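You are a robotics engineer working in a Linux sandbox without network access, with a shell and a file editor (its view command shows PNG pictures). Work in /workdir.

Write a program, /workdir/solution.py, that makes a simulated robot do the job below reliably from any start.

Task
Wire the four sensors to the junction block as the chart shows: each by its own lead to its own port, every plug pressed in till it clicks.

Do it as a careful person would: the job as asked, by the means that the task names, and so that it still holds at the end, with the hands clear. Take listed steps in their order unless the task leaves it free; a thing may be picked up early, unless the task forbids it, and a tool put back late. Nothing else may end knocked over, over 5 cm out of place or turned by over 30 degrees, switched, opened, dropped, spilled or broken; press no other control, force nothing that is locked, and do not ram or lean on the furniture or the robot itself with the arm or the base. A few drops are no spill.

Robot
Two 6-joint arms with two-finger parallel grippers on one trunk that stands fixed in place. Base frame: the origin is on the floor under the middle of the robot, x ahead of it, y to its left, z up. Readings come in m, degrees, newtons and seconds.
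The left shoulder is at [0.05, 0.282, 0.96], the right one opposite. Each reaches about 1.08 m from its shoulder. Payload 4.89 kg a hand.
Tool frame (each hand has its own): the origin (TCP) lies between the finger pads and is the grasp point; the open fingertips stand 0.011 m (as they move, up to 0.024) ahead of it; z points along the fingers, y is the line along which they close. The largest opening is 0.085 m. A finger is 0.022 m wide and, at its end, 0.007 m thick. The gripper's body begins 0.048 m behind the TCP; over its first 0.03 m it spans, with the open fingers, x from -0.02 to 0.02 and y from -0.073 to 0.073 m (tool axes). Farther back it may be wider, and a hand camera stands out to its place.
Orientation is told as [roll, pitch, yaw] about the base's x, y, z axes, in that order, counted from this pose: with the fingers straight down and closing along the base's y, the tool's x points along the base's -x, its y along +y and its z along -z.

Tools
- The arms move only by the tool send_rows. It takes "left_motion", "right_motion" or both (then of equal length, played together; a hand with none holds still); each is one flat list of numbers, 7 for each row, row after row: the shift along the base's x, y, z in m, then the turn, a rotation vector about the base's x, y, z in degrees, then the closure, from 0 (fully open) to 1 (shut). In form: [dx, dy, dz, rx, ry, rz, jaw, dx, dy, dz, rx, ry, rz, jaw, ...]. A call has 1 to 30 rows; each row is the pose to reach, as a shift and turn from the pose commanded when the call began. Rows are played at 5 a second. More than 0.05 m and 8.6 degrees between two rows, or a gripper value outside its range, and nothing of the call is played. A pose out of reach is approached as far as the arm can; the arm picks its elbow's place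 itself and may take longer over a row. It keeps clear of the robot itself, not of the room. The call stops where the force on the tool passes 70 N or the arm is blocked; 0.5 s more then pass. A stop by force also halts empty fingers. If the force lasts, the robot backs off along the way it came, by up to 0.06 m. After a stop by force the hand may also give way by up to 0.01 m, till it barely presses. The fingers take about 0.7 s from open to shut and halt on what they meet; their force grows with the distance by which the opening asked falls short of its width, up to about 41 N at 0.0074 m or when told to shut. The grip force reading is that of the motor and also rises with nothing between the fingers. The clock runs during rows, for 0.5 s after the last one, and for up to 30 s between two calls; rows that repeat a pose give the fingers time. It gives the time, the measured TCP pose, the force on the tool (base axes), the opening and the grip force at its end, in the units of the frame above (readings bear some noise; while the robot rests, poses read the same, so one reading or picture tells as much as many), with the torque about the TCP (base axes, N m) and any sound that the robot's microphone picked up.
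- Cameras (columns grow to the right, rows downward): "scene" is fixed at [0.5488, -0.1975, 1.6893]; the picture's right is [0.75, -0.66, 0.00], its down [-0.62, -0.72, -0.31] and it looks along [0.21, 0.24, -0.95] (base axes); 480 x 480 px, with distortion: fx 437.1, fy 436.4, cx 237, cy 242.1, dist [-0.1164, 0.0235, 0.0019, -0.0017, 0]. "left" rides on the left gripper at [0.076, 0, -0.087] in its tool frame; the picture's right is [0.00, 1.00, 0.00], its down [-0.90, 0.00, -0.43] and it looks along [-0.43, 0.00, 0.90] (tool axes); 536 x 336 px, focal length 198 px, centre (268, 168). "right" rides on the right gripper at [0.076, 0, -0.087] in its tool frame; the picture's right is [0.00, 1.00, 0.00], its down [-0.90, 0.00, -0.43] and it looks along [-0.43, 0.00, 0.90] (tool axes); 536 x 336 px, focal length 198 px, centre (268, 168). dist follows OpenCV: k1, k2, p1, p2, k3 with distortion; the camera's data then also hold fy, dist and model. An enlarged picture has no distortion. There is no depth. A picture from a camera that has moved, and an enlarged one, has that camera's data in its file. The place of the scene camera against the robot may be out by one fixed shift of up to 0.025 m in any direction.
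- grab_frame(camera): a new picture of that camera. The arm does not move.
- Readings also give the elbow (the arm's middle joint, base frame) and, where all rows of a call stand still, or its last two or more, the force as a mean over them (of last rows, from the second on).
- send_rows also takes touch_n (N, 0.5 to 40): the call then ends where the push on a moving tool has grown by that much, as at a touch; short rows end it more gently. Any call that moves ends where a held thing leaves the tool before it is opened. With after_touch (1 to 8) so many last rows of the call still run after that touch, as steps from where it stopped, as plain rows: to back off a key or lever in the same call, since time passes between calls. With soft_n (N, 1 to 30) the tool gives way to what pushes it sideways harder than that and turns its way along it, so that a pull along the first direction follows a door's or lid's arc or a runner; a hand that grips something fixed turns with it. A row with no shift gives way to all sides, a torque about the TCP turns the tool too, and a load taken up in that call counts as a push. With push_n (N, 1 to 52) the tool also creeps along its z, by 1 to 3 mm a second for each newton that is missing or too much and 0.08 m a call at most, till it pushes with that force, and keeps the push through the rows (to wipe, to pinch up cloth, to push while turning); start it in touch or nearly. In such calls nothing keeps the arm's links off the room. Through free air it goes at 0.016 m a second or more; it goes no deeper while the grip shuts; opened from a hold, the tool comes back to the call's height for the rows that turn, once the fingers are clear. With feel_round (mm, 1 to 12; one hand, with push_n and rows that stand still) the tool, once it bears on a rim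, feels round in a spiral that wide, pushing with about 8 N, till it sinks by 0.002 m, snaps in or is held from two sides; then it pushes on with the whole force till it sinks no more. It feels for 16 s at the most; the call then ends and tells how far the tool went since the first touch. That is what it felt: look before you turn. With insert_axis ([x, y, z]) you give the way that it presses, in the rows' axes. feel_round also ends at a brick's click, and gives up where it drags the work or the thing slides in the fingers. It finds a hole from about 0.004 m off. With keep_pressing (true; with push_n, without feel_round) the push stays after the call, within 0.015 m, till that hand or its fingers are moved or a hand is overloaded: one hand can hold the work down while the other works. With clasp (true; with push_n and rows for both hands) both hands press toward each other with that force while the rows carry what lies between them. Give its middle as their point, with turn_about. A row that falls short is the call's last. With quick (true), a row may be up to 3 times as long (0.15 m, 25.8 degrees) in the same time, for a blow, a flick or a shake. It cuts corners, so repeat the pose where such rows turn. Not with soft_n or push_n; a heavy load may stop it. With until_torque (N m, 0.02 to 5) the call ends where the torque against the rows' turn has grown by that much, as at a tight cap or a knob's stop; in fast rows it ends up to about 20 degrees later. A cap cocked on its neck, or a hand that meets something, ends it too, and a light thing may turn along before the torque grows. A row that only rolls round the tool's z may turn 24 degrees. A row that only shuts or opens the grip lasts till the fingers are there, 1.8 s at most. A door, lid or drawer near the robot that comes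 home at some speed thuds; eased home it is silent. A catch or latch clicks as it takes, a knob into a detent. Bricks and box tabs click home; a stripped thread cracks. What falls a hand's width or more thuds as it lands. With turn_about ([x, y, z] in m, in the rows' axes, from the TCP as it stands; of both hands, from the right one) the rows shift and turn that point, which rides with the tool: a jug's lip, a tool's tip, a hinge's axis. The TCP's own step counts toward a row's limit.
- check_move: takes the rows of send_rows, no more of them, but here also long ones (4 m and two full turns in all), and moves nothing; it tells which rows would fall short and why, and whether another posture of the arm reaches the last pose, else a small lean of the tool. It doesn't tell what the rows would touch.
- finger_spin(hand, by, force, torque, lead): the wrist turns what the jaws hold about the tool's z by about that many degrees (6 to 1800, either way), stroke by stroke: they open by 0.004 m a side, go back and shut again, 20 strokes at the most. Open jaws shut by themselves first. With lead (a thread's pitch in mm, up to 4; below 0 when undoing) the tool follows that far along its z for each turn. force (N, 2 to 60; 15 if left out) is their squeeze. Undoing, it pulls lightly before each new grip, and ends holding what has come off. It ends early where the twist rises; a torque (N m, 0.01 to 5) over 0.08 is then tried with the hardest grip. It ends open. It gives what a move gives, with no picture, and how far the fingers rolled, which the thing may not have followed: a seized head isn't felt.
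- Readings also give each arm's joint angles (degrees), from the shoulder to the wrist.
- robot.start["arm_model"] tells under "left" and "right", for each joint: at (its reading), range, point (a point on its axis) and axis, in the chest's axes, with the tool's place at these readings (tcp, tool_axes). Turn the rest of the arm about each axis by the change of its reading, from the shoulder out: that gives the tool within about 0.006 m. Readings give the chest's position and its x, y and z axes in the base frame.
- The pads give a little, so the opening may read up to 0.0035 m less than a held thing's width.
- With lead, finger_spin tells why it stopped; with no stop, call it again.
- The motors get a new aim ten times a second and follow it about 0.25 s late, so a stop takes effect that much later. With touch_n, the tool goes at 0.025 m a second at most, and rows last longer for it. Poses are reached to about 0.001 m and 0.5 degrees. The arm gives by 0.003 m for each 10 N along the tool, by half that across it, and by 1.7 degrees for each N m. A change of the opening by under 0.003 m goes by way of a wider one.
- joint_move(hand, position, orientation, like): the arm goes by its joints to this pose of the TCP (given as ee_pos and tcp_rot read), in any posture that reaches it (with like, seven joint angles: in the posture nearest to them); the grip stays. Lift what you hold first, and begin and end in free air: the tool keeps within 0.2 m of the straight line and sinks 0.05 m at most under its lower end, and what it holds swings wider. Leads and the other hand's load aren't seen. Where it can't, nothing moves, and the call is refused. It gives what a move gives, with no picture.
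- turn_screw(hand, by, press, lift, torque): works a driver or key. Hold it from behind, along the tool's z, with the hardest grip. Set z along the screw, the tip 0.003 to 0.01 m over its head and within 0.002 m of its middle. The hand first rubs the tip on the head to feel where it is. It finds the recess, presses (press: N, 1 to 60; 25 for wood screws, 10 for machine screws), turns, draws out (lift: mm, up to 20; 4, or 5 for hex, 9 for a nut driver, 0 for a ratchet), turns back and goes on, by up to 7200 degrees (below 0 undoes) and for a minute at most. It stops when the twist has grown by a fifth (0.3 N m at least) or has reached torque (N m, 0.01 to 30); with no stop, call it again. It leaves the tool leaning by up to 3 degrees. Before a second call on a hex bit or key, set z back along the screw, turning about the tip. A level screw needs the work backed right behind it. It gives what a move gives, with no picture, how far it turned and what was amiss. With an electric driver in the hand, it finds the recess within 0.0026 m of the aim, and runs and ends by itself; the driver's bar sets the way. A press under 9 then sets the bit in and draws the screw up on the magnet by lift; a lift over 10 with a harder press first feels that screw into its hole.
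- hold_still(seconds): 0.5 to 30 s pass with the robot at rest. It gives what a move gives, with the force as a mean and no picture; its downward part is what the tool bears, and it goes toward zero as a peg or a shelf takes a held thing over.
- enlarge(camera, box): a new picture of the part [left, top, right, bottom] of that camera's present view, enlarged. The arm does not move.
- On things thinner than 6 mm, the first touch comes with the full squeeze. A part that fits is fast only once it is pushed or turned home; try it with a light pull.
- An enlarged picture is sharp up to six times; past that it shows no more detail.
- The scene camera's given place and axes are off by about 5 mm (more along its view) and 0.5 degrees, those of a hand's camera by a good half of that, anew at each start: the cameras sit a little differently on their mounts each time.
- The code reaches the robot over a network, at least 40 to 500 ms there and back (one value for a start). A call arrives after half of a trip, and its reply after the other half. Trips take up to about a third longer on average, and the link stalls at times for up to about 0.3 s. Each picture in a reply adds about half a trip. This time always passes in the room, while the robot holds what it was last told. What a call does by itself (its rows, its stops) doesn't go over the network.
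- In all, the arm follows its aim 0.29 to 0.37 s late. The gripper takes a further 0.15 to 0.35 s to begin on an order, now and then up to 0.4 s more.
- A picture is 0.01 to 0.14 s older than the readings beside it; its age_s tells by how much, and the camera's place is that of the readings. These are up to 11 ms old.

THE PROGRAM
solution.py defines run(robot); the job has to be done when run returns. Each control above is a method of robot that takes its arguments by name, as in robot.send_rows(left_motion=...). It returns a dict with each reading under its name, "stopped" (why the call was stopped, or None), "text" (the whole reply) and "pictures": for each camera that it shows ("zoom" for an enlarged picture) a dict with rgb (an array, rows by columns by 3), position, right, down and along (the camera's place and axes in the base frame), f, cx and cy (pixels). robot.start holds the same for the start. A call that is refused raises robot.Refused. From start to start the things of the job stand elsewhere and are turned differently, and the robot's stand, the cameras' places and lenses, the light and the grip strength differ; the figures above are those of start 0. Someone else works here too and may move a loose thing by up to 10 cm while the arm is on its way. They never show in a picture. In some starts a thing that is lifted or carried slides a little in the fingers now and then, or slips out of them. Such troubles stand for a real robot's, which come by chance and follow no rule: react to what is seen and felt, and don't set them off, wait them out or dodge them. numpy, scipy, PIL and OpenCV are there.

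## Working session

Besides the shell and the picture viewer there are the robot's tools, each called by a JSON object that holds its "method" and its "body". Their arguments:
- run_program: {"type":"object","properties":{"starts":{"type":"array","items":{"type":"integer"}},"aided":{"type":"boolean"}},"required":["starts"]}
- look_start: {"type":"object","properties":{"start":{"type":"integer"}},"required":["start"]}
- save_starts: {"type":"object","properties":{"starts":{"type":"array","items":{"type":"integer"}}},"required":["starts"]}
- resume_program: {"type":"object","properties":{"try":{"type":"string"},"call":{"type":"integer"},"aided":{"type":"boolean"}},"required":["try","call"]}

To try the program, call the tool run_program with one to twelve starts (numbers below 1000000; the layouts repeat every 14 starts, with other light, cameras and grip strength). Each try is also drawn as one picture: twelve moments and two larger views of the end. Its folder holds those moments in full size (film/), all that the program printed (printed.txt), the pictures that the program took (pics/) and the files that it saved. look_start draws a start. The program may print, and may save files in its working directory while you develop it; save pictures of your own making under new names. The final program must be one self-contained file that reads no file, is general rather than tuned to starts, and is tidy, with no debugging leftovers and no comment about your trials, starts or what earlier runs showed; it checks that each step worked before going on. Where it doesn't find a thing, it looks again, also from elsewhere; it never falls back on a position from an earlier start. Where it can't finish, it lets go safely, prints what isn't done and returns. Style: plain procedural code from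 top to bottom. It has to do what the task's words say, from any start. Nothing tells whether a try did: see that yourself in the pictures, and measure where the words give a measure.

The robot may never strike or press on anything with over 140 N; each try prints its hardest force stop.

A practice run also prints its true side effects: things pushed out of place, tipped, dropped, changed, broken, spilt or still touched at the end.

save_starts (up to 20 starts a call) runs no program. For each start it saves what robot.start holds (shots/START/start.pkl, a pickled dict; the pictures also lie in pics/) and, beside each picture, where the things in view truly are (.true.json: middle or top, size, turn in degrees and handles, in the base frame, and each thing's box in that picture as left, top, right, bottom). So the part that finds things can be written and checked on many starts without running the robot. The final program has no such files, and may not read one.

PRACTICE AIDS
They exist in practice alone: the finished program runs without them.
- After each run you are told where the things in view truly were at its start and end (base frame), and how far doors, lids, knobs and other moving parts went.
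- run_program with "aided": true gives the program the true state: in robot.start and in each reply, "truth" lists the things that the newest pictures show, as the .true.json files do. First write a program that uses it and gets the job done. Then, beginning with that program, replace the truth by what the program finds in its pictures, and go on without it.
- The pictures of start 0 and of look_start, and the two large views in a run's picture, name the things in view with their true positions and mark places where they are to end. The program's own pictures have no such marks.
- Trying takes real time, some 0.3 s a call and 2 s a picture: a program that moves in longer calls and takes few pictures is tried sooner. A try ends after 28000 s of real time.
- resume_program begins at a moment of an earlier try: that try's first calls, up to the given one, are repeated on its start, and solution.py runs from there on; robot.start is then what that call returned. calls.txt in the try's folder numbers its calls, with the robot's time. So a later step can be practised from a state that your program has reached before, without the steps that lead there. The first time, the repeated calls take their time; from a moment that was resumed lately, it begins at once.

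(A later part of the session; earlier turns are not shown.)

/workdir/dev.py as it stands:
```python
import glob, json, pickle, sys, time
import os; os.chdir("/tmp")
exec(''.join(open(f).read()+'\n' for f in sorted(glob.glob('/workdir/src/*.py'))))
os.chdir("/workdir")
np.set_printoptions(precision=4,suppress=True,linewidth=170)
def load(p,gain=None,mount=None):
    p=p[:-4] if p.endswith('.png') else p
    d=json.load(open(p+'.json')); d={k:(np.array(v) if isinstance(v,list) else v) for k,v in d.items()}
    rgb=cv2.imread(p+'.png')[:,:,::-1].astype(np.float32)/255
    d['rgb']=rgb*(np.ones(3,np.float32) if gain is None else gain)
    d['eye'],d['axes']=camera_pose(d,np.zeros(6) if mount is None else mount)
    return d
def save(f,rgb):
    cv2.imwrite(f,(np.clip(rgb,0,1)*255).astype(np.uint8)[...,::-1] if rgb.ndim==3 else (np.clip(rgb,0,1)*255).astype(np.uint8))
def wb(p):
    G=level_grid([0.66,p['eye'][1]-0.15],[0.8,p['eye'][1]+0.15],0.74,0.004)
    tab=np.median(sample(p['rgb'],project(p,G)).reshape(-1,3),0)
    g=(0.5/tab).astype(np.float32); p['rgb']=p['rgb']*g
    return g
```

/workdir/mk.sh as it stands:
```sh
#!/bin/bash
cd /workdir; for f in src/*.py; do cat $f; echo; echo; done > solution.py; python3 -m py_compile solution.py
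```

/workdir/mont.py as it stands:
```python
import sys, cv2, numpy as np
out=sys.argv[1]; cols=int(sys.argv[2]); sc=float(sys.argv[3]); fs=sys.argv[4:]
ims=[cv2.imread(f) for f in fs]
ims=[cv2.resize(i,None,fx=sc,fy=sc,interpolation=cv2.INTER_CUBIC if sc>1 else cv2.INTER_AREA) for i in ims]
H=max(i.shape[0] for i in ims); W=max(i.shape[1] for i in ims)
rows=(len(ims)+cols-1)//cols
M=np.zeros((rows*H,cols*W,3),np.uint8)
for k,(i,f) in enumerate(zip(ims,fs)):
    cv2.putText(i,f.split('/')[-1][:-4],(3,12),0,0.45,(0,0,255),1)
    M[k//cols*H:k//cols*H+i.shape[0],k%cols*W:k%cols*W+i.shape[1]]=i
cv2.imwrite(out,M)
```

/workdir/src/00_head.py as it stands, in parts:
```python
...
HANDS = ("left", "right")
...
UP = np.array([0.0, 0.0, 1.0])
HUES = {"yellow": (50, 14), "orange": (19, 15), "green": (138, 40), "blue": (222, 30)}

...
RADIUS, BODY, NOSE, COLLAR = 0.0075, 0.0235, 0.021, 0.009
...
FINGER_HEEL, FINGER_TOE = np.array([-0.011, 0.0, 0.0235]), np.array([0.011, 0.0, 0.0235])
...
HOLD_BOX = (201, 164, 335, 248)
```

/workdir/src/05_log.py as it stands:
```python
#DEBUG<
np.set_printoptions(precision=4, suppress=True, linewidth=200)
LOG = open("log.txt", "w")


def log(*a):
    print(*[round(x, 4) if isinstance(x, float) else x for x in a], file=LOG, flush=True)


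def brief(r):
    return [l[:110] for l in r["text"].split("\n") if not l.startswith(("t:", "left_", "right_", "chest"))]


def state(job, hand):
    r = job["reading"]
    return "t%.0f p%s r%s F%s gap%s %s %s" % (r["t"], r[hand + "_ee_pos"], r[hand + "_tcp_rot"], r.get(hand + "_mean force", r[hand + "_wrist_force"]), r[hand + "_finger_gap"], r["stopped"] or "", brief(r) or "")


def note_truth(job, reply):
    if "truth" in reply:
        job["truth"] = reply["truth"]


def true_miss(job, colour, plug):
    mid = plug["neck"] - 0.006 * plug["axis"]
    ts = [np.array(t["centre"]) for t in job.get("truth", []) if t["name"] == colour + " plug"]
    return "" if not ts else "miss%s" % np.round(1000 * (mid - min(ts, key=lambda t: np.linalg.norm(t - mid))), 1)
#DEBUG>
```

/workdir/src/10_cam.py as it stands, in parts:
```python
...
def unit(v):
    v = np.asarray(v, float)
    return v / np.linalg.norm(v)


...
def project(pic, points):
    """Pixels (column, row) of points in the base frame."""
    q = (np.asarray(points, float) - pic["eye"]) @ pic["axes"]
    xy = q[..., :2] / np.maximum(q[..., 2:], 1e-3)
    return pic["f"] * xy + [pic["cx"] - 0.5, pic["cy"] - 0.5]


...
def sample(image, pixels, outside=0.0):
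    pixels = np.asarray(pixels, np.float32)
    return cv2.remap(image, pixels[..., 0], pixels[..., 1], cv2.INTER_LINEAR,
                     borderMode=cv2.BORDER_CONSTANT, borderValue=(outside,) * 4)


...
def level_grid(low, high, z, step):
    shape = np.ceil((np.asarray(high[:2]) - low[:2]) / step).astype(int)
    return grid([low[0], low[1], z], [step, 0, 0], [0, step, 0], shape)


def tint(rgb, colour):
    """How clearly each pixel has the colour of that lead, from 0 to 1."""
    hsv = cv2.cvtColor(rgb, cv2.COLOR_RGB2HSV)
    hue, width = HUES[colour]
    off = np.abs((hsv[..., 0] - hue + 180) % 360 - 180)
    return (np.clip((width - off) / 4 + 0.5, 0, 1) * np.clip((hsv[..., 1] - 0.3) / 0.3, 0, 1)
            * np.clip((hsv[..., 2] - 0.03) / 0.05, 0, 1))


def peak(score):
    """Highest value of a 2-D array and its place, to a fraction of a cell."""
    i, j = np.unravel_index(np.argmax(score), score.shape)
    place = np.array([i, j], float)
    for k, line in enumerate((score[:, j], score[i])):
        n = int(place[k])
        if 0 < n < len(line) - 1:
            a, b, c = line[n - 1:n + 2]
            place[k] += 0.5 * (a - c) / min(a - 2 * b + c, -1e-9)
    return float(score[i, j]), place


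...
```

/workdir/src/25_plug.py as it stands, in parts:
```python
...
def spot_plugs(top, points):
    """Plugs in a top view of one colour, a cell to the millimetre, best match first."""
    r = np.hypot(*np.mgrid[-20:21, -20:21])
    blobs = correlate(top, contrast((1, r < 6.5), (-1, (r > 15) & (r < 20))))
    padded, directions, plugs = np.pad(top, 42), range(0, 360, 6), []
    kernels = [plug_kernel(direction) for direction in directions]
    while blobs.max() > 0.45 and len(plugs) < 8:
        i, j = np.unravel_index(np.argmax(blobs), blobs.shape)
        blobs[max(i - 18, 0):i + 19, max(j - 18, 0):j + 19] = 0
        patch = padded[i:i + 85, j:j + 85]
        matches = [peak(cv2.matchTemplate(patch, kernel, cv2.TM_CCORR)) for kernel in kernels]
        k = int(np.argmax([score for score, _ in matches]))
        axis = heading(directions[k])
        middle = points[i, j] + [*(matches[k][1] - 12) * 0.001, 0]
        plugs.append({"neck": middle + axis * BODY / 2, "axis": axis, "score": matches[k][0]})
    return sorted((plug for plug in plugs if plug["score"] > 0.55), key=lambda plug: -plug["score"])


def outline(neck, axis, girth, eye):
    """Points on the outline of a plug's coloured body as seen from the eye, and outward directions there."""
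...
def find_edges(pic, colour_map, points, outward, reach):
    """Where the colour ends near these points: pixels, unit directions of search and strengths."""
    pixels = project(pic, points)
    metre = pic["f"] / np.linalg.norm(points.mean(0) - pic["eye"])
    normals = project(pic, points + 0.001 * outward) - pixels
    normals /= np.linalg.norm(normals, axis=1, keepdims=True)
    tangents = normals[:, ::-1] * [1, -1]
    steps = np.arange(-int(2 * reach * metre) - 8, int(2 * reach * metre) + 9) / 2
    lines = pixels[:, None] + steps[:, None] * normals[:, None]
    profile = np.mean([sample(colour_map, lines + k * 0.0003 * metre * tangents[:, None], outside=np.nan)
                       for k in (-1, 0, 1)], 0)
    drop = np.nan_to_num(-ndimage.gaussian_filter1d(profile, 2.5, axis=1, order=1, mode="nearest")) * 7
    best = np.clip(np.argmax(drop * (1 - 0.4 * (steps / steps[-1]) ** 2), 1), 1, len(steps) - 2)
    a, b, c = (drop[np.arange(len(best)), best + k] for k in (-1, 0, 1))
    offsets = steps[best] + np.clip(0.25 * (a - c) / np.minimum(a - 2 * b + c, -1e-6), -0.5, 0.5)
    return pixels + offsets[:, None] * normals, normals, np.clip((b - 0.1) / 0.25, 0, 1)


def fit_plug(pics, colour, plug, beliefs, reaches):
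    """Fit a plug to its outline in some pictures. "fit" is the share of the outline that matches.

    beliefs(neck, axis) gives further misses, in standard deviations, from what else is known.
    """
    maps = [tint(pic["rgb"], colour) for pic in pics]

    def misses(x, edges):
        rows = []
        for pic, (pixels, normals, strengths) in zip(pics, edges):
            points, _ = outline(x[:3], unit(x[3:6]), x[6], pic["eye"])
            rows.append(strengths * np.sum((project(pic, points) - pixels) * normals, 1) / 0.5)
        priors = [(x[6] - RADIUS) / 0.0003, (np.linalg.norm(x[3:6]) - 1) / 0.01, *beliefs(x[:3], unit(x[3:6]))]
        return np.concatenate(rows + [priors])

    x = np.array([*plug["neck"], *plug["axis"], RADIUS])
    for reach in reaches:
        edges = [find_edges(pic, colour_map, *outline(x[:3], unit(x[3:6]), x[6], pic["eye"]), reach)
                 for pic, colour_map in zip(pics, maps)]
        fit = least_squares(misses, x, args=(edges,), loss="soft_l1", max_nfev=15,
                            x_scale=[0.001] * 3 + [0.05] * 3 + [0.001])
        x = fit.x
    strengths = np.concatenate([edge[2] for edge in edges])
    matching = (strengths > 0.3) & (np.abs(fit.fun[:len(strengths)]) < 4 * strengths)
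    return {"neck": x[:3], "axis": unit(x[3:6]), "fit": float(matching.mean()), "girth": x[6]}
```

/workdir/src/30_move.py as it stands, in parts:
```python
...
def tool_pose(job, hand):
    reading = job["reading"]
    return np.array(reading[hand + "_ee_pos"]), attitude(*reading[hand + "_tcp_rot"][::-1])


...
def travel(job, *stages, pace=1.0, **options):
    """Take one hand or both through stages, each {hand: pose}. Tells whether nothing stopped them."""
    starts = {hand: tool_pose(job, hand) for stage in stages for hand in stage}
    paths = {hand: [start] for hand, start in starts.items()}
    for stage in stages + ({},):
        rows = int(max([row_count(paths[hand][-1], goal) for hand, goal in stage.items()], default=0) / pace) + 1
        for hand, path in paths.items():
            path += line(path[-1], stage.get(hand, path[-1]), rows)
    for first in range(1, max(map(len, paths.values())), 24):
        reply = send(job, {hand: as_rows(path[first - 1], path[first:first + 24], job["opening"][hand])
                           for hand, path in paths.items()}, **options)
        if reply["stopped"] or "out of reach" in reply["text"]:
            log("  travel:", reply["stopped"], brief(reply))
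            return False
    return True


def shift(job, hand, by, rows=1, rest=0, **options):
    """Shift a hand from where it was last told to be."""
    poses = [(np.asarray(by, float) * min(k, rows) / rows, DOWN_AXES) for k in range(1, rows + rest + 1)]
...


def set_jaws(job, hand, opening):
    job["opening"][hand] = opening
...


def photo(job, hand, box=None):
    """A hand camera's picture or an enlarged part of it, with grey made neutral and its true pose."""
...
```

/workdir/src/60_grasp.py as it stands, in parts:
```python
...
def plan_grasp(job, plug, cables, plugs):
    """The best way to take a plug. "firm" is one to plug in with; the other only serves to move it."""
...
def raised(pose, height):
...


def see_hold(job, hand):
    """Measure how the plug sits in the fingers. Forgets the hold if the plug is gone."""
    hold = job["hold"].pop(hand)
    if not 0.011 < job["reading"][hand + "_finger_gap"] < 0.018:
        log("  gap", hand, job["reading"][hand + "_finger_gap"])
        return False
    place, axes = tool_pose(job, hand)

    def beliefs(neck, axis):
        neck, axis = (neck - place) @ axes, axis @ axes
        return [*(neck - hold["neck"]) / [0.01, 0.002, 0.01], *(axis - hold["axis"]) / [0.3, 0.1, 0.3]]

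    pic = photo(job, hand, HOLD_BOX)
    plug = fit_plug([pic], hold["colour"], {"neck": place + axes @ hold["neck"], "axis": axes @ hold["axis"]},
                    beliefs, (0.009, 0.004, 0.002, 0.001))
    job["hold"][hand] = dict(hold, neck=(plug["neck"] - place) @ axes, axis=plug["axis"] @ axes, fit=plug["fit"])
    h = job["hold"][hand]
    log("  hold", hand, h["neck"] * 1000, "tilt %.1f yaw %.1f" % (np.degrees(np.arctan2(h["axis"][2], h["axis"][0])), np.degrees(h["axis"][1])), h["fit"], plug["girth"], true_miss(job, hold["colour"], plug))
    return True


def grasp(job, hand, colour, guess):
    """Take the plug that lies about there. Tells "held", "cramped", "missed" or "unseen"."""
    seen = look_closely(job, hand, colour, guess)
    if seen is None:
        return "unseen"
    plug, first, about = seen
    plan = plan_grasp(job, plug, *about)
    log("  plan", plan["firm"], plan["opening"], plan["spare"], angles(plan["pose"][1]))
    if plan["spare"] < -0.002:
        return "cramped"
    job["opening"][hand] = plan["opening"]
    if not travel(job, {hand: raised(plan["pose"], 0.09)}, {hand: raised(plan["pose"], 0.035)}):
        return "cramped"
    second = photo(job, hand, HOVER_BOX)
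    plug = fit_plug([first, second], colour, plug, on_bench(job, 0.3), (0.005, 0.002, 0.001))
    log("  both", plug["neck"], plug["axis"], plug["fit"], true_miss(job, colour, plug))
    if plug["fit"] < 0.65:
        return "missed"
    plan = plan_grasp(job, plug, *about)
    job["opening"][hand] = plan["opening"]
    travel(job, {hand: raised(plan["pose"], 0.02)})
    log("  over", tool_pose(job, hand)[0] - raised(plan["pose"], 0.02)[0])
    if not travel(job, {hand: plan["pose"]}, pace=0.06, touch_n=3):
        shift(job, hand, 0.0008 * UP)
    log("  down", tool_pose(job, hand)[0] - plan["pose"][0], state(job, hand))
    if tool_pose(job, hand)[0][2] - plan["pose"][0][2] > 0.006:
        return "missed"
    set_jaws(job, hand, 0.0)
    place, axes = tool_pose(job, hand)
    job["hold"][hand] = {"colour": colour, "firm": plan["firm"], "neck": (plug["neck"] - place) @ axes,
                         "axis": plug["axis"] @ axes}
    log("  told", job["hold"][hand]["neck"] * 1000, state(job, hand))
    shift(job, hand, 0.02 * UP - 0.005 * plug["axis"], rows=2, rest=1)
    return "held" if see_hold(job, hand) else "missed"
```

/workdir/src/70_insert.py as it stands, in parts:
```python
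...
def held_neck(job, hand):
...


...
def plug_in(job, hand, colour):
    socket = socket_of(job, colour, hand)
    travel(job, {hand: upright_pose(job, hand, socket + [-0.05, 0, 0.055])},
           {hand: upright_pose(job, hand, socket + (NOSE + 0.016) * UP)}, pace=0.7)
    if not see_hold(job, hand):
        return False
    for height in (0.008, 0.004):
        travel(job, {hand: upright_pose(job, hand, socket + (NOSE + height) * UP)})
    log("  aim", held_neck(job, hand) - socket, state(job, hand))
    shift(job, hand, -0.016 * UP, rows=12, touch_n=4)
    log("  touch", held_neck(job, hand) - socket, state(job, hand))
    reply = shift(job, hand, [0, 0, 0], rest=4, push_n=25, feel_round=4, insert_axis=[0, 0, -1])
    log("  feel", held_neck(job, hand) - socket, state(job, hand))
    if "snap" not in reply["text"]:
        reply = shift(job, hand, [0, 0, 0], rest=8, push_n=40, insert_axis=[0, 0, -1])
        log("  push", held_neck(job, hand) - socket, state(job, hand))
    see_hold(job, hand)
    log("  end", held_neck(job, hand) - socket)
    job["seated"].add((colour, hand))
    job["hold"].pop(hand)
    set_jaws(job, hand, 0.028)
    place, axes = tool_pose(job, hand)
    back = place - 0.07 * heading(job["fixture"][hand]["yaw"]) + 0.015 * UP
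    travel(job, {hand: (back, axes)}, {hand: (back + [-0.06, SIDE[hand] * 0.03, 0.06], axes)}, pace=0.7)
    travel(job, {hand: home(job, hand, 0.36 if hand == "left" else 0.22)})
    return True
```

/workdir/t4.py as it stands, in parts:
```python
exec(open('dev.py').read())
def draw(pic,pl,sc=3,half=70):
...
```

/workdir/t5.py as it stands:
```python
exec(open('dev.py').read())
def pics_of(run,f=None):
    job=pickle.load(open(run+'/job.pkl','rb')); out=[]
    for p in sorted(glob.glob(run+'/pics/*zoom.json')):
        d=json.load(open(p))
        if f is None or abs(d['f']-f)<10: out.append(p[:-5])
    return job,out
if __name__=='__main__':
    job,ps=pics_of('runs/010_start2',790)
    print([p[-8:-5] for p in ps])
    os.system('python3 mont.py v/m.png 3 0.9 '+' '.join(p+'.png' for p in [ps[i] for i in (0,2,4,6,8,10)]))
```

View /workdir/v/m.png

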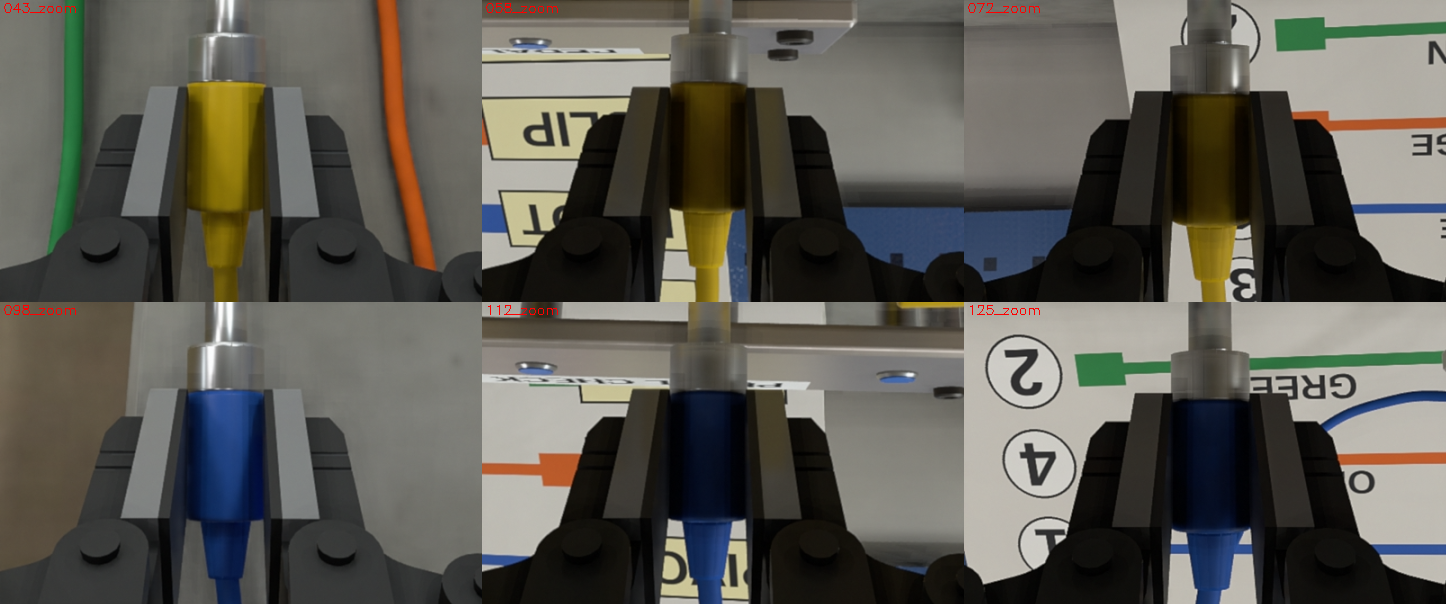

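```bash
cd /workdir && python3 - <<'E'
s=open('src/00_head.py').read()
s=s.replace('HUES = {"yellow": (50, 14), "orange": (19, 15), "green": (138, 40), "blue": (222, 30)}','''# Hue, its tolerance and saturation of each lead's colour.
HUES = {"yellow": (50, 14, 0.78), "orange": (19, 15, 0.75), "green": (138, 40, 0.56), "blue": (222, 30, 0.68)}''')
open('src/00_head.py','w').write(s)
s=open('src/10_cam.py').read()
a=s.index('def tint'); b=s.index('def peak')
s=s[:a]+'''def hue_match(hsv, colour):
    hue, width, _ = HUES[colour]
    return np.clip((width - np.abs((hsv[..., 0] - hue + 180) % 360 - 180)) / 4 + 0.5, 0, 1)


def tint(rgb, colour):
    """How clearly each pixel has the colour of that lead, from 0 to 1, whatever the light."""
    hsv = cv2.cvtColor(rgb, cv2.COLOR_RGB2HSV)
    return (hue_match(hsv, colour) * np.clip(hsv[..., 1] / HUES[colour][2] / 0.4 - 1, 0, 1)
            * np.clip((hsv[..., 2] - 0.03) / 0.05, 0, 1))


def chroma(rgb, colour):
    """How much of that colour each pixel holds. Blur does not shift the edges of this."""
    hsv = cv2.cvtColor(rgb, cv2.COLOR_RGB2HSV)
    return hue_match(hsv, colour) * hsv[..., 1] * hsv[..., 2]


'''+s[b:]
open('src/10_cam.py','w').write(s)
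s=open('src/25_plug.py').read()
s=s.replace('maps = [tint(pic["rgb"], colour) for pic in pics]','maps = [chroma(pic["rgb"], colour) for pic in pics]')
s=s.replace('''    drop = np.nan_to_num(-nd''','''    profile /= np.maximum(np.nan_to_num(profile).max(1, keepdims=True), 0.08)
    drop = np.nan_to_num(-nd''')
s=s.replace('''    return sorted((plug for plug in plugs if plug["score"] > 0.55), key=lambda plug: -plug["score"])''','''    plugs = sorted((plug for plug in plugs if plug["score"] > 0.55), key=lambda plug: -plug["score"])
    return [plug for k, plug in enumerate(plugs)
            if all(np.linalg.norm(plug["neck"] - better["neck"]) > 0.045 for better in plugs[:k])]''')
open('src/25_plug.py','w').write(s)
E
cat > t6.py <<'E'
from t5 import *
import t5
from t4 import draw
job,ps=pics_of('runs/010_start2')
def L(k,h): return load('runs/010_start2/pics/%03d_zoom'%k,job['gain'][h],job['mount'][h])
print([(p[-8:-5],round(json.load(open(p+'.json'))['f'])) for p in ps][10:24])
E
python3 t6.py; grep -n enlarge runs/010_start2/calls.txt | sed -n 11,20p
```

```text
[('030', 331), ('031', 331), ('034', 395), ('037', 593), ('043', 790), ('045', 395), ('048', 593), ('054', 790), ('058', 790), ('066', 790), ('072', 790), ('080', 790), ('086', 331), ('087', 331)]
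24:24 40.7 s enlarge
25:25 41.5 s enlarge
27:27 50.8 s enlarge
29:29 57.8 s enlarge
34:34 65.0 s enlarge
36:36 67.7 s enlarge
38:38 74.3 s enlarge
43:43 81.5 s enlarge
46:46 89.0 s enlarge
52:52 113.7 s enlarge
```

```bash
cd /workdir && cat > t6.py <<'E'
from t5 import *
import t5
from t4 import draw
run='runs/010_start2'
job,ps=pics_of(run)
fs=[(int(p[-8:-5]),round(json.load(open(p+'.json'))['f'])) for p in ps]
def L(k,h): return load(run+'/pics/%03d_zoom'%k,job['gain'][h],job['mount'][h])
trip=[(fs[i-1][0],fs[i][0],fs[i+1][0]) for i in range(len(fs)-1) if fs[i][1]==593]
T={'yellow':[(0.775,0.215),(0.778,-0.305)],'blue':[(0.66,0.163),(0.681,-0.356)],'orange':[(0.812,0.306),(0.81,-0.214)],'green':[(0.74,0.275),(0.743,-0.245)]}
ims=[]
for n,(a,b,c) in enumerate(trip):
    h=HANDS[n%2]; col=['yellow','blue','orange','green'][n//2]; t=np.array([*T[col][n%2],0.7475])
    pics=[L(a,h),L(b,h)]
    G=level_grid(t-0.1,t+0.1,0.7475,0.001)
    pl=spot_plugs(sample(tint(pics[0]['rgb'],col),project(pics[0],G)),G)[0]
    p1=fit_plug(pics[:1],col,pl,lambda n,a:[(n[2]-0.7485)/0.003,a[2]/0.08],(0.004,0.002,0.0015))
    p2=fit_plug(pics,col,p1,lambda n,a:[],(0.004,0.002,0.001))
    res=[]
    for pic in pics:
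        pts,out=outline(p2['neck'],p2['axis'],RADIUS,pic['eye']); px,nr,st=find_edges(pic,chroma(pic['rgb'],col),pts,out,0.001)
        r=np.sum((px-project(pic,pts))*nr,1)/pic['f']*np.linalg.norm(pts.mean(0)-pic['eye'])*1000
        res.append([r[:12].mean(),r[12:24].mean(),r[24:].mean()])
    f=lambda p:'%s pitch %.1f g %.2f fit %.2f'%(np.round((p['neck']-0.006*p['axis']-t)*1000,1),np.degrees(p['axis'][2]),p['girth']*1000,p['fit'])
    print(col,h,f(p1),'|',f(p2),np.round(res,2).ravel())
    if n%2==0: ims+=[draw(pics[1],p2,3)]
save('v/m.png',np.hstack(ims))
E
OMP_NUM_THREADS=1 python3 t6.py
```

```text
yellow left [ 3.6 -0.6 -5.1] pitch 1.8 g 7.45 fit 1.00 | [-0.   0.3  2.1] pitch 8.3 g 7.31 fit 0.98 [-0.29 -0.22 -0.2  -0.18 -0.15 -0.1 ]
yellow right [ 7.  -5.5 -3.9] pitch 3.0 g 7.39 fit 1.00 | [ 4.5 -5.8  1.2] pitch 6.8 g 7.36 fit 1.00 [-0.28 -0.06 -0.41 -0.13 -0.13 -0.06]
blue left [ 3.   0.3 -5. ] pitch 1.3 g 7.38 fit 1.00 | [-0.2  0.5  1.7] pitch 8.5 g 7.31 fit 0.95 [-0.33  0.6  -0.88 -0.18 -0.26 -0.01]
blue right [ 5.8 -5.2 -4.7] pitch 2.2 g 7.41 fit 1.00 | [ 2.8 -5.6  1.3] pitch 7.0 g 7.36 fit 1.00 [-0.29  0.03 -0.56 -0.13 -0.17 -0.04]
orange left [ 2.9 -0.4 -4.8] pitch 0.8 g 7.45 fit 1.00 | [-0.2  0.3  1.4] pitch 7.3 g 7.32 fit 1.00 [-0.24  0.03 -0.37 -0.18 -0.19 -0.06]
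orange right [ 3.3 -4.9 -3.7] pitch 2.6 g 7.41 fit 1.00 | [ 0.7 -5.3  1.2] pitch 3.9 g 7.35 fit 1.00 [-0.28 -0.32 -0.3  -0.13 -0.01 -0.01]
green left [ 2.8 -0.  -3.9] pitch 2.7 g 7.31 fit 1.00 | [0.3 0.3 1.3] pitch 8.2 g 7.30 fit 0.97 [-0.37  0.18 -0.5  -0.18 -0.24 -0.05]
green right [ 4.6 -4.9 -4.4] pitch 3.3 g 7.41 fit 1.00 | [ 1.5 -5.2  1.9] pitch 8.2 g 7.31 fit 0.97 [-0.3   0.04 -0.56 -0.18 -0.23 -0.06]
```

View /workdir/v/m.png

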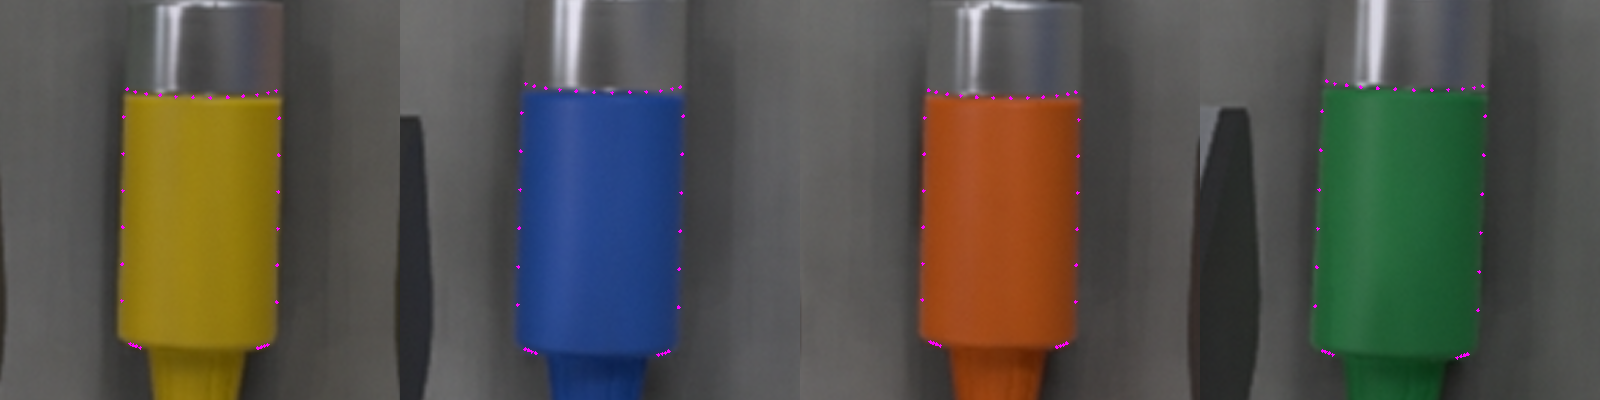

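```bash
cd /workdir && for b in 0.0228 0.0223; do sed -i "s/^RADIUS, BODY, NOSE, COLLAR = .*/RADIUS, BODY, NOSE, COLLAR = 0.0075, $b, 0.021, 0.009/" src/00_head.py; echo $b; OMP_NUM_THREADS=1 python3 t6.py; done
```

```text
0.0228
yellow left [ 0.9 -0.7  0. ] pitch 0.7 g 7.28 fit 1.00 | [ 0.  -0.5  1.7] pitch 2.4 g 7.30 fit 1.00 [-0.3  -0.06 -0.06 -0.19 -0.05 -0.07]
yellow right [ 4.5 -5.3  0.8] pitch 1.5 g 7.24 fit 1.00 | [ 4.5 -5.   0.9] pitch 0.9 g 7.33 fit 1.00 [-0.29  0.13 -0.19 -0.15 -0.03  0.03]
blue left [ 0.3  0.3 -0. ] pitch 0.2 g 7.22 fit 1.00 | [-0.2 -0.3  1.2] pitch 2.7 g 7.29 fit 1.00 [-0.36  0.77 -0.77 -0.19 -0.12  0.02]
blue right [ 3.1 -5.1  0.3] pitch 1.1 g 7.24 fit 1.00 | [ 2.8 -4.8  1. ] pitch 1.2 g 7.33 fit 1.00 [-0.31  0.24 -0.34 -0.15 -0.06  0.03]
orange left [ 0.1 -0.4  0.3] pitch -0.2 g 7.28 fit 1.00 | [-0.2 -0.5  1. ] pitch 1.6 g 7.30 fit 1.00 [-0.26  0.21 -0.19 -0.19 -0.08 -0.01]
orange right [ 0.8 -4.7  1. ] pitch 1.3 g 7.25 fit 1.00 | [ 0.7 -4.8  1. ] pitch 1.4 g 7.34 fit 1.00 [-0.28 -0.07  0.05 -0.14  0.01 -0.02]
green left [ 0.4 -0.2  0.7] pitch 1.2 g 7.15 fit 1.00 | [ 0.4 -0.5  0.9] pitch 2.0 g 7.28 fit 1.00 [-0.39  0.37 -0.38 -0.19 -0.1   0.01]
green right [ 2.1 -4.7  0.3] pitch 1.8 g 7.25 fit 1.00 | [ 1.5 -4.4  1.5] pitch 1.9 g 7.29 fit 1.00 [-0.33  0.22 -0.4  -0.19 -0.1   0.  ]
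0.0223
yellow left [-1.  -0.8  3.5] pitch -0.2 g 7.16 fit 1.00 | [ 0.  -1.   1.7] pitch -1.2 g 7.28 fit 1.00 [-0.31  0.08  0.13 -0.2   0.06  0.08]
yellow right [ 2.6 -5.1  4.2] pitch 0.7 g 7.12 fit 1.00 | [ 4.5 -4.6  0.9] pitch -2.1 g 7.32 fit 1.00 [-0.3   0.28  0.06 -0.16  0.08  0.26]
blue left [-1.4  0.2  3.3] pitch -0.8 g 7.10 fit 1.00 | [-0.2 -0.7  1.1] pitch -0.9 g 7.28 fit 1.00 [-0.36  0.9  -0.59 -0.2  -0.02  0.21]
blue right [ 1.1 -5.   3.8] pitch 0.2 g 7.12 fit 1.00 | [ 2.7 -4.4  1. ] pitch -1.8 g 7.33 fit 1.00 [-0.31  0.38 -0.05 -0.16  0.04  0.27]
orange left [-1.8 -0.5  3.8] pitch -1.0 g 7.16 fit 1.00 | [-0.2 -0.9  1. ] pitch -1.9 g 7.29 fit 1.00 [-0.27  0.35  0.01 -0.2   0.03  0.16]
orange right [-1.  -4.6  4.5] pitch 0.5 g 7.13 fit 1.00 | [ 0.7 -4.5  1. ] pitch -0.4 g 7.33 fit 1.00 [-0.28  0.07  0.36 -0.15  0.02 -0.01]
green left [-1.4 -0.3  4.1] pitch 0.3 g 7.04 fit 1.00 | [ 0.3 -1.   0.9] pitch -1.6 g 7.27 fit 1.00 [-0.39  0.52 -0.17 -0.21  0.01  0.22]
green right [ 0.3 -4.5  3.6] pitch 0.8 g 7.13 fit 1.00 | [ 1.5 -4.   1.5] pitch -1.4 g 7.28 fit 1.00 [-0.33  0.36 -0.16 -0.21  0.02  0.23]
```

```bash
cd /workdir && sed -i "s/^RADIUS, BODY, NOSE, COLLAR = .*/RADIUS, BODY, NOSE, COLLAR = 0.0075, 0.0226, 0.021, 0.009/; s/^HOLD_BOX = .*/HOLD_BOX = (184, 145, 352, 250)/" src/00_head.py && python3 - <<'E'
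s=open('src/60_grasp.py').read()
a=s.index('    pic = photo(job, hand, HOLD_BOX)'); b=s.index('def grasp(job')
s=s[:a]+'''    pic = photo(job, hand, HOLD_BOX)
    job["hold"][hand] = hold
    log("  hold", hand, true_hold(job, hand))
    return True


'''+s[b:]
a=s.index('    if not travel(job, {hand: plan["pose"]}, pace'); b=s.index('    set_jaws(job, hand, 0.0)')
s=s[:a]+'''    touched = not travel(job, {hand: raised(plan["pose"], -0.003 if plan["firm"] else 0)}, pace=0.05, touch_n=3)
    place, axes = tool_pose(job, hand)
    short = place[2] - plan["pose"][0][2]
    log("  down", place - plan["pose"][0], state(job, hand))
    if short > 0.006:
        return "missed"
    if touched:
        if plan["firm"] and short < 0.0015 and abs(plug["neck"][2] - job["bench"] - RADIUS) < 0.002:
            plug["neck"][2] = (place + axes @ FINGER_HEEL)[2] + RADIUS
        shift(job, hand, 0.001 * UP)
'''+s[b:]
s=s.replace('''    plan = plan_grasp(job, plug, *about)
    job["opening"]''','''    if abs(plug["neck"][2] - job["bench"] - RADIUS) < 0.002 and abs(plug["axis"][2]) < 0.07:
        plug["axis"] = unit(plug["axis"] * [1, 1, 0])
    plan = plan_grasp(job, plug, *about)
    job["opening"]''')
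s=s.replace('''"neck": (plug["neck"] - place) @ axes,
                         "axis": plug["axis"] @ axes}''','''"neck": (plug["neck"] - place) @ axes * [1, 0, 1],
                         "axis": unit(plug["axis"] @ axes * [1, 0, 1])}''')
open('src/60_grasp.py','w').write(s)
s=open('src/05_log.py').read()
s=s.replace('("t:", "left_", "right_", "chest")','("t:", "left_", "right_", "chest", "left joints", "right joints")').replace('l[:110]','l[:80]').replace('r["stopped"] or ""','(r["stopped"] or "")[:50]')
s=s.replace('#DEBUG>','''

def true_hold(job, hand):
    hold = job["hold"][hand]
    place, axes = tool_pose(job, hand)
    ts = [t for t in job.get("truth", []) if t["name"] == hold["colour"] + " plug"]
    if not ts:
        return ""
    t = min(ts, key=lambda t: np.linalg.norm(t["centre"] - place))
    d = (t["centre"] - place) @ axes - (hold["neck"] - 0.006 * hold["axis"])
    a = hold["axis"]
    return "true-est a,y,n %s tilt %s est %.0f" % (np.round(1000 * np.array([d @ a, d[1], d @ [a[2], 0, -a[0]]]), 1), t.get("tilt"), np.degrees(np.arccos((axes @ a)[2])))
#DEBUG>''')
open('src/05_log.py','w').write(s)
s=open('src/30_move.py').read()
s=s.replace('''            log("  travel:", reply["stopped"], brief(reply))''','''            log("  travel:", (reply["stopped"] or "")[:90], brief(reply))''')
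open('src/30_move.py','w').write(s)
s=open('src/70_insert.py').read()
s=s.replace('''    if "snap" not in reply["text"]:
        reply = shift(job, hand, [0, 0, 0], rest=8, push_n=40, insert_axis=[0, 0, -1])''','''    if "snap" not in reply["text"] and (held_neck(job, hand) - socket)[2] < 0.017:
        reply = shift(job, hand, [0, 0, 0], rest=8, push_n=35, insert_axis=[0, 0, -1])''')
s=s.replace('push_n=25, feel_round=4','push_n=22, feel_round=5')
open('src/70_insert.py','w').write(s)
E
./mk.sh
```

```text
(no output)
```

{"method": "run_program", "body": {"starts": [1,2,6], "aided": true}}

```text
start 1: the program ran to its end; ended at 437 s after 200 calls; force stops 0; side effects: none; picture: runs/011_start1/film.png
truly, at the start (base frame, m): yellow lead middle [0.66, 0.126, 0.743]; yellow plug middle [0.666, 0.386, 0.747], turned 53.0 degrees; yellow plug middle [0.654, -0.134, 0.747], turned 49.0 degrees; blue lead middle [0.633, -0.066, 0.743]; blue plug middle [0.626, 0.194, 0.747], turned 57.0 degrees; blue plug middle [0.641, -0.325, 0.747], turned 38.0 degrees; orange lead middle [0.737, 0.13, 0.743]; orange plug middle [0.726, 0.389, 0.747], turned 46.0 degrees; orange plug middle [0.748, -0.13, 0.747], turned 52.0 degrees; green lead middle [0.677, 0.019, 0.743]; green plug middle [0.676, 0.279, 0.747], turned 49.0 degrees; green plug middle [0.679, -0.241, 0.747], turned 47.0 degrees
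truly, at the end (base frame, m): yellow lead middle [0.842, 0.023, 0.897]; yellow plug middle [0.835, 0.212, 0.803], turned 3.0 degrees; yellow plug middle [0.835, -0.161, 0.803], turned 178.0 degrees; blue lead middle [0.861, 0.013, 0.912]; blue plug middle [0.835, 0.161, 0.803], turned 3.0 degrees; blue plug middle [0.835, -0.057, 0.803], turned -178.0 degrees; orange lead middle [0.867, -0.044, 0.91]; orange plug middle [0.835, 0.109, 0.803], turned 4.0 degrees; orange plug middle [0.835, -0.213, 0.803], turned 179.0 degrees; green lead middle [0.842, -0.032, 0.937]; green plug middle [0.835, 0.057, 0.803], turned 4.0 degrees; green plug middle [0.835, -0.109, 0.803], turned -172.0 degrees

start 2: the program ran to its end; ended at 436 s after 200 calls; force stops 2, the hardest at 70 N; side effects: none; picture: runs/011_start2/film.png
truly, at the start (base frame, m): yellow lead middle [0.777, -0.045, 0.743]; yellow plug middle [0.775, 0.215, 0.747], turned 55.0 degrees; yellow plug middle [0.778, -0.305, 0.747], turned 51.0 degrees; blue lead middle [0.671, -0.096, 0.743]; blue plug middle [0.66, 0.163, 0.747], turned 57.0 degrees; blue plug middle [0.681, -0.356, 0.747], turned 38.0 degrees; orange lead middle [0.811, 0.046, 0.743]; orange plug middle [0.812, 0.306, 0.747], turned 43.0 degrees; orange plug middle [0.81, -0.214, 0.747], turned 50.0 degrees; green lead middle [0.741, 0.015, 0.743]; green plug middle [0.74, 0.275, 0.747], turned 49.0 degrees; green plug middle [0.743, -0.245, 0.747], turned 47.0 degrees
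truly, at the end (base frame, m): yellow lead middle [0.896, -0.027, 0.897]; yellow plug middle [0.885, 0.162, 0.803], turned 2.0 degrees; yellow plug middle [0.885, -0.211, 0.803], turned 178.0 degrees; blue lead middle [0.892, 0.005, 0.935]; blue plug middle [0.885, 0.111, 0.803], turned 1.0 degrees; blue plug middle [0.885, -0.107, 0.803], turned -175.0 degrees; orange lead middle [0.811, -0.113, 0.802]; orange plug middle [0.885, 0.059, 0.803], turned 10.0 degrees; orange plug middle [0.674, -0.313, 0.748], turned 142.0 degrees; green lead middle [0.895, -0.084, 0.937]; green plug middle [0.885, 0.007, 0.803], turned 1.0 degrees; green plug middle [0.885, -0.159, 0.803], turned 179.0 degrees

start 6: the program ran to its end; ended at 449 s after 199 calls; force stops 0; side effects: none; picture: runs/011_start6/film.png
truly, at the start (base frame, m): yellow lead middle [0.715, 0.039, 0.743]; yellow plug middle [0.715, 0.299, 0.748], turned -177.0 degrees; yellow plug middle [0.718, -0.22, 0.747], turned 27.0 degrees; blue lead middle [0.612, 0.07, 0.743]; blue plug middle [0.61, 0.33, 0.747], turned 55.0 degrees; blue plug middle [0.614, -0.189, 0.747], turned 37.0 degrees; orange lead middle [0.722, 0.132, 0.743]; orange plug middle [0.689, 0.39, 0.747], turned 48.0 degrees; orange plug middle [0.751, -0.127, 0.747], turned 62.0 degrees; green lead middle [0.679, 0.056, 0.743]; green plug middle [0.682, 0.316, 0.747], turned 49.0 degrees; green plug middle [0.677, -0.204, 0.747], turned 47.0 degrees
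truly, at the end (base frame, m): yellow lead middle [0.812, 0.073, 0.804]; yellow plug middle [0.773, 0.31, 0.748], turned 3.0 degrees; yellow plug middle [0.835, -0.111, 0.803], turned -177.0 degrees; blue lead middle [0.855, 0.105, 0.934]; blue plug middle [0.835, 0.211, 0.803], turned 5.0 degrees; blue plug middle [0.835, -0.008, 0.805], turned -176.0 degrees; orange lead middle [0.848, 0.001, 0.913]; orange plug middle [0.835, 0.159, 0.803], turned 6.0 degrees; orange plug middle [0.835, -0.163, 0.803], turned -176.0 degrees; green lead middle [0.849, 0.012, 0.935]; green plug middle [0.835, 0.107, 0.803], turned 0.0 degrees; green plug middle [0.834, -0.059, 0.803], turned 180.0 degrees
```

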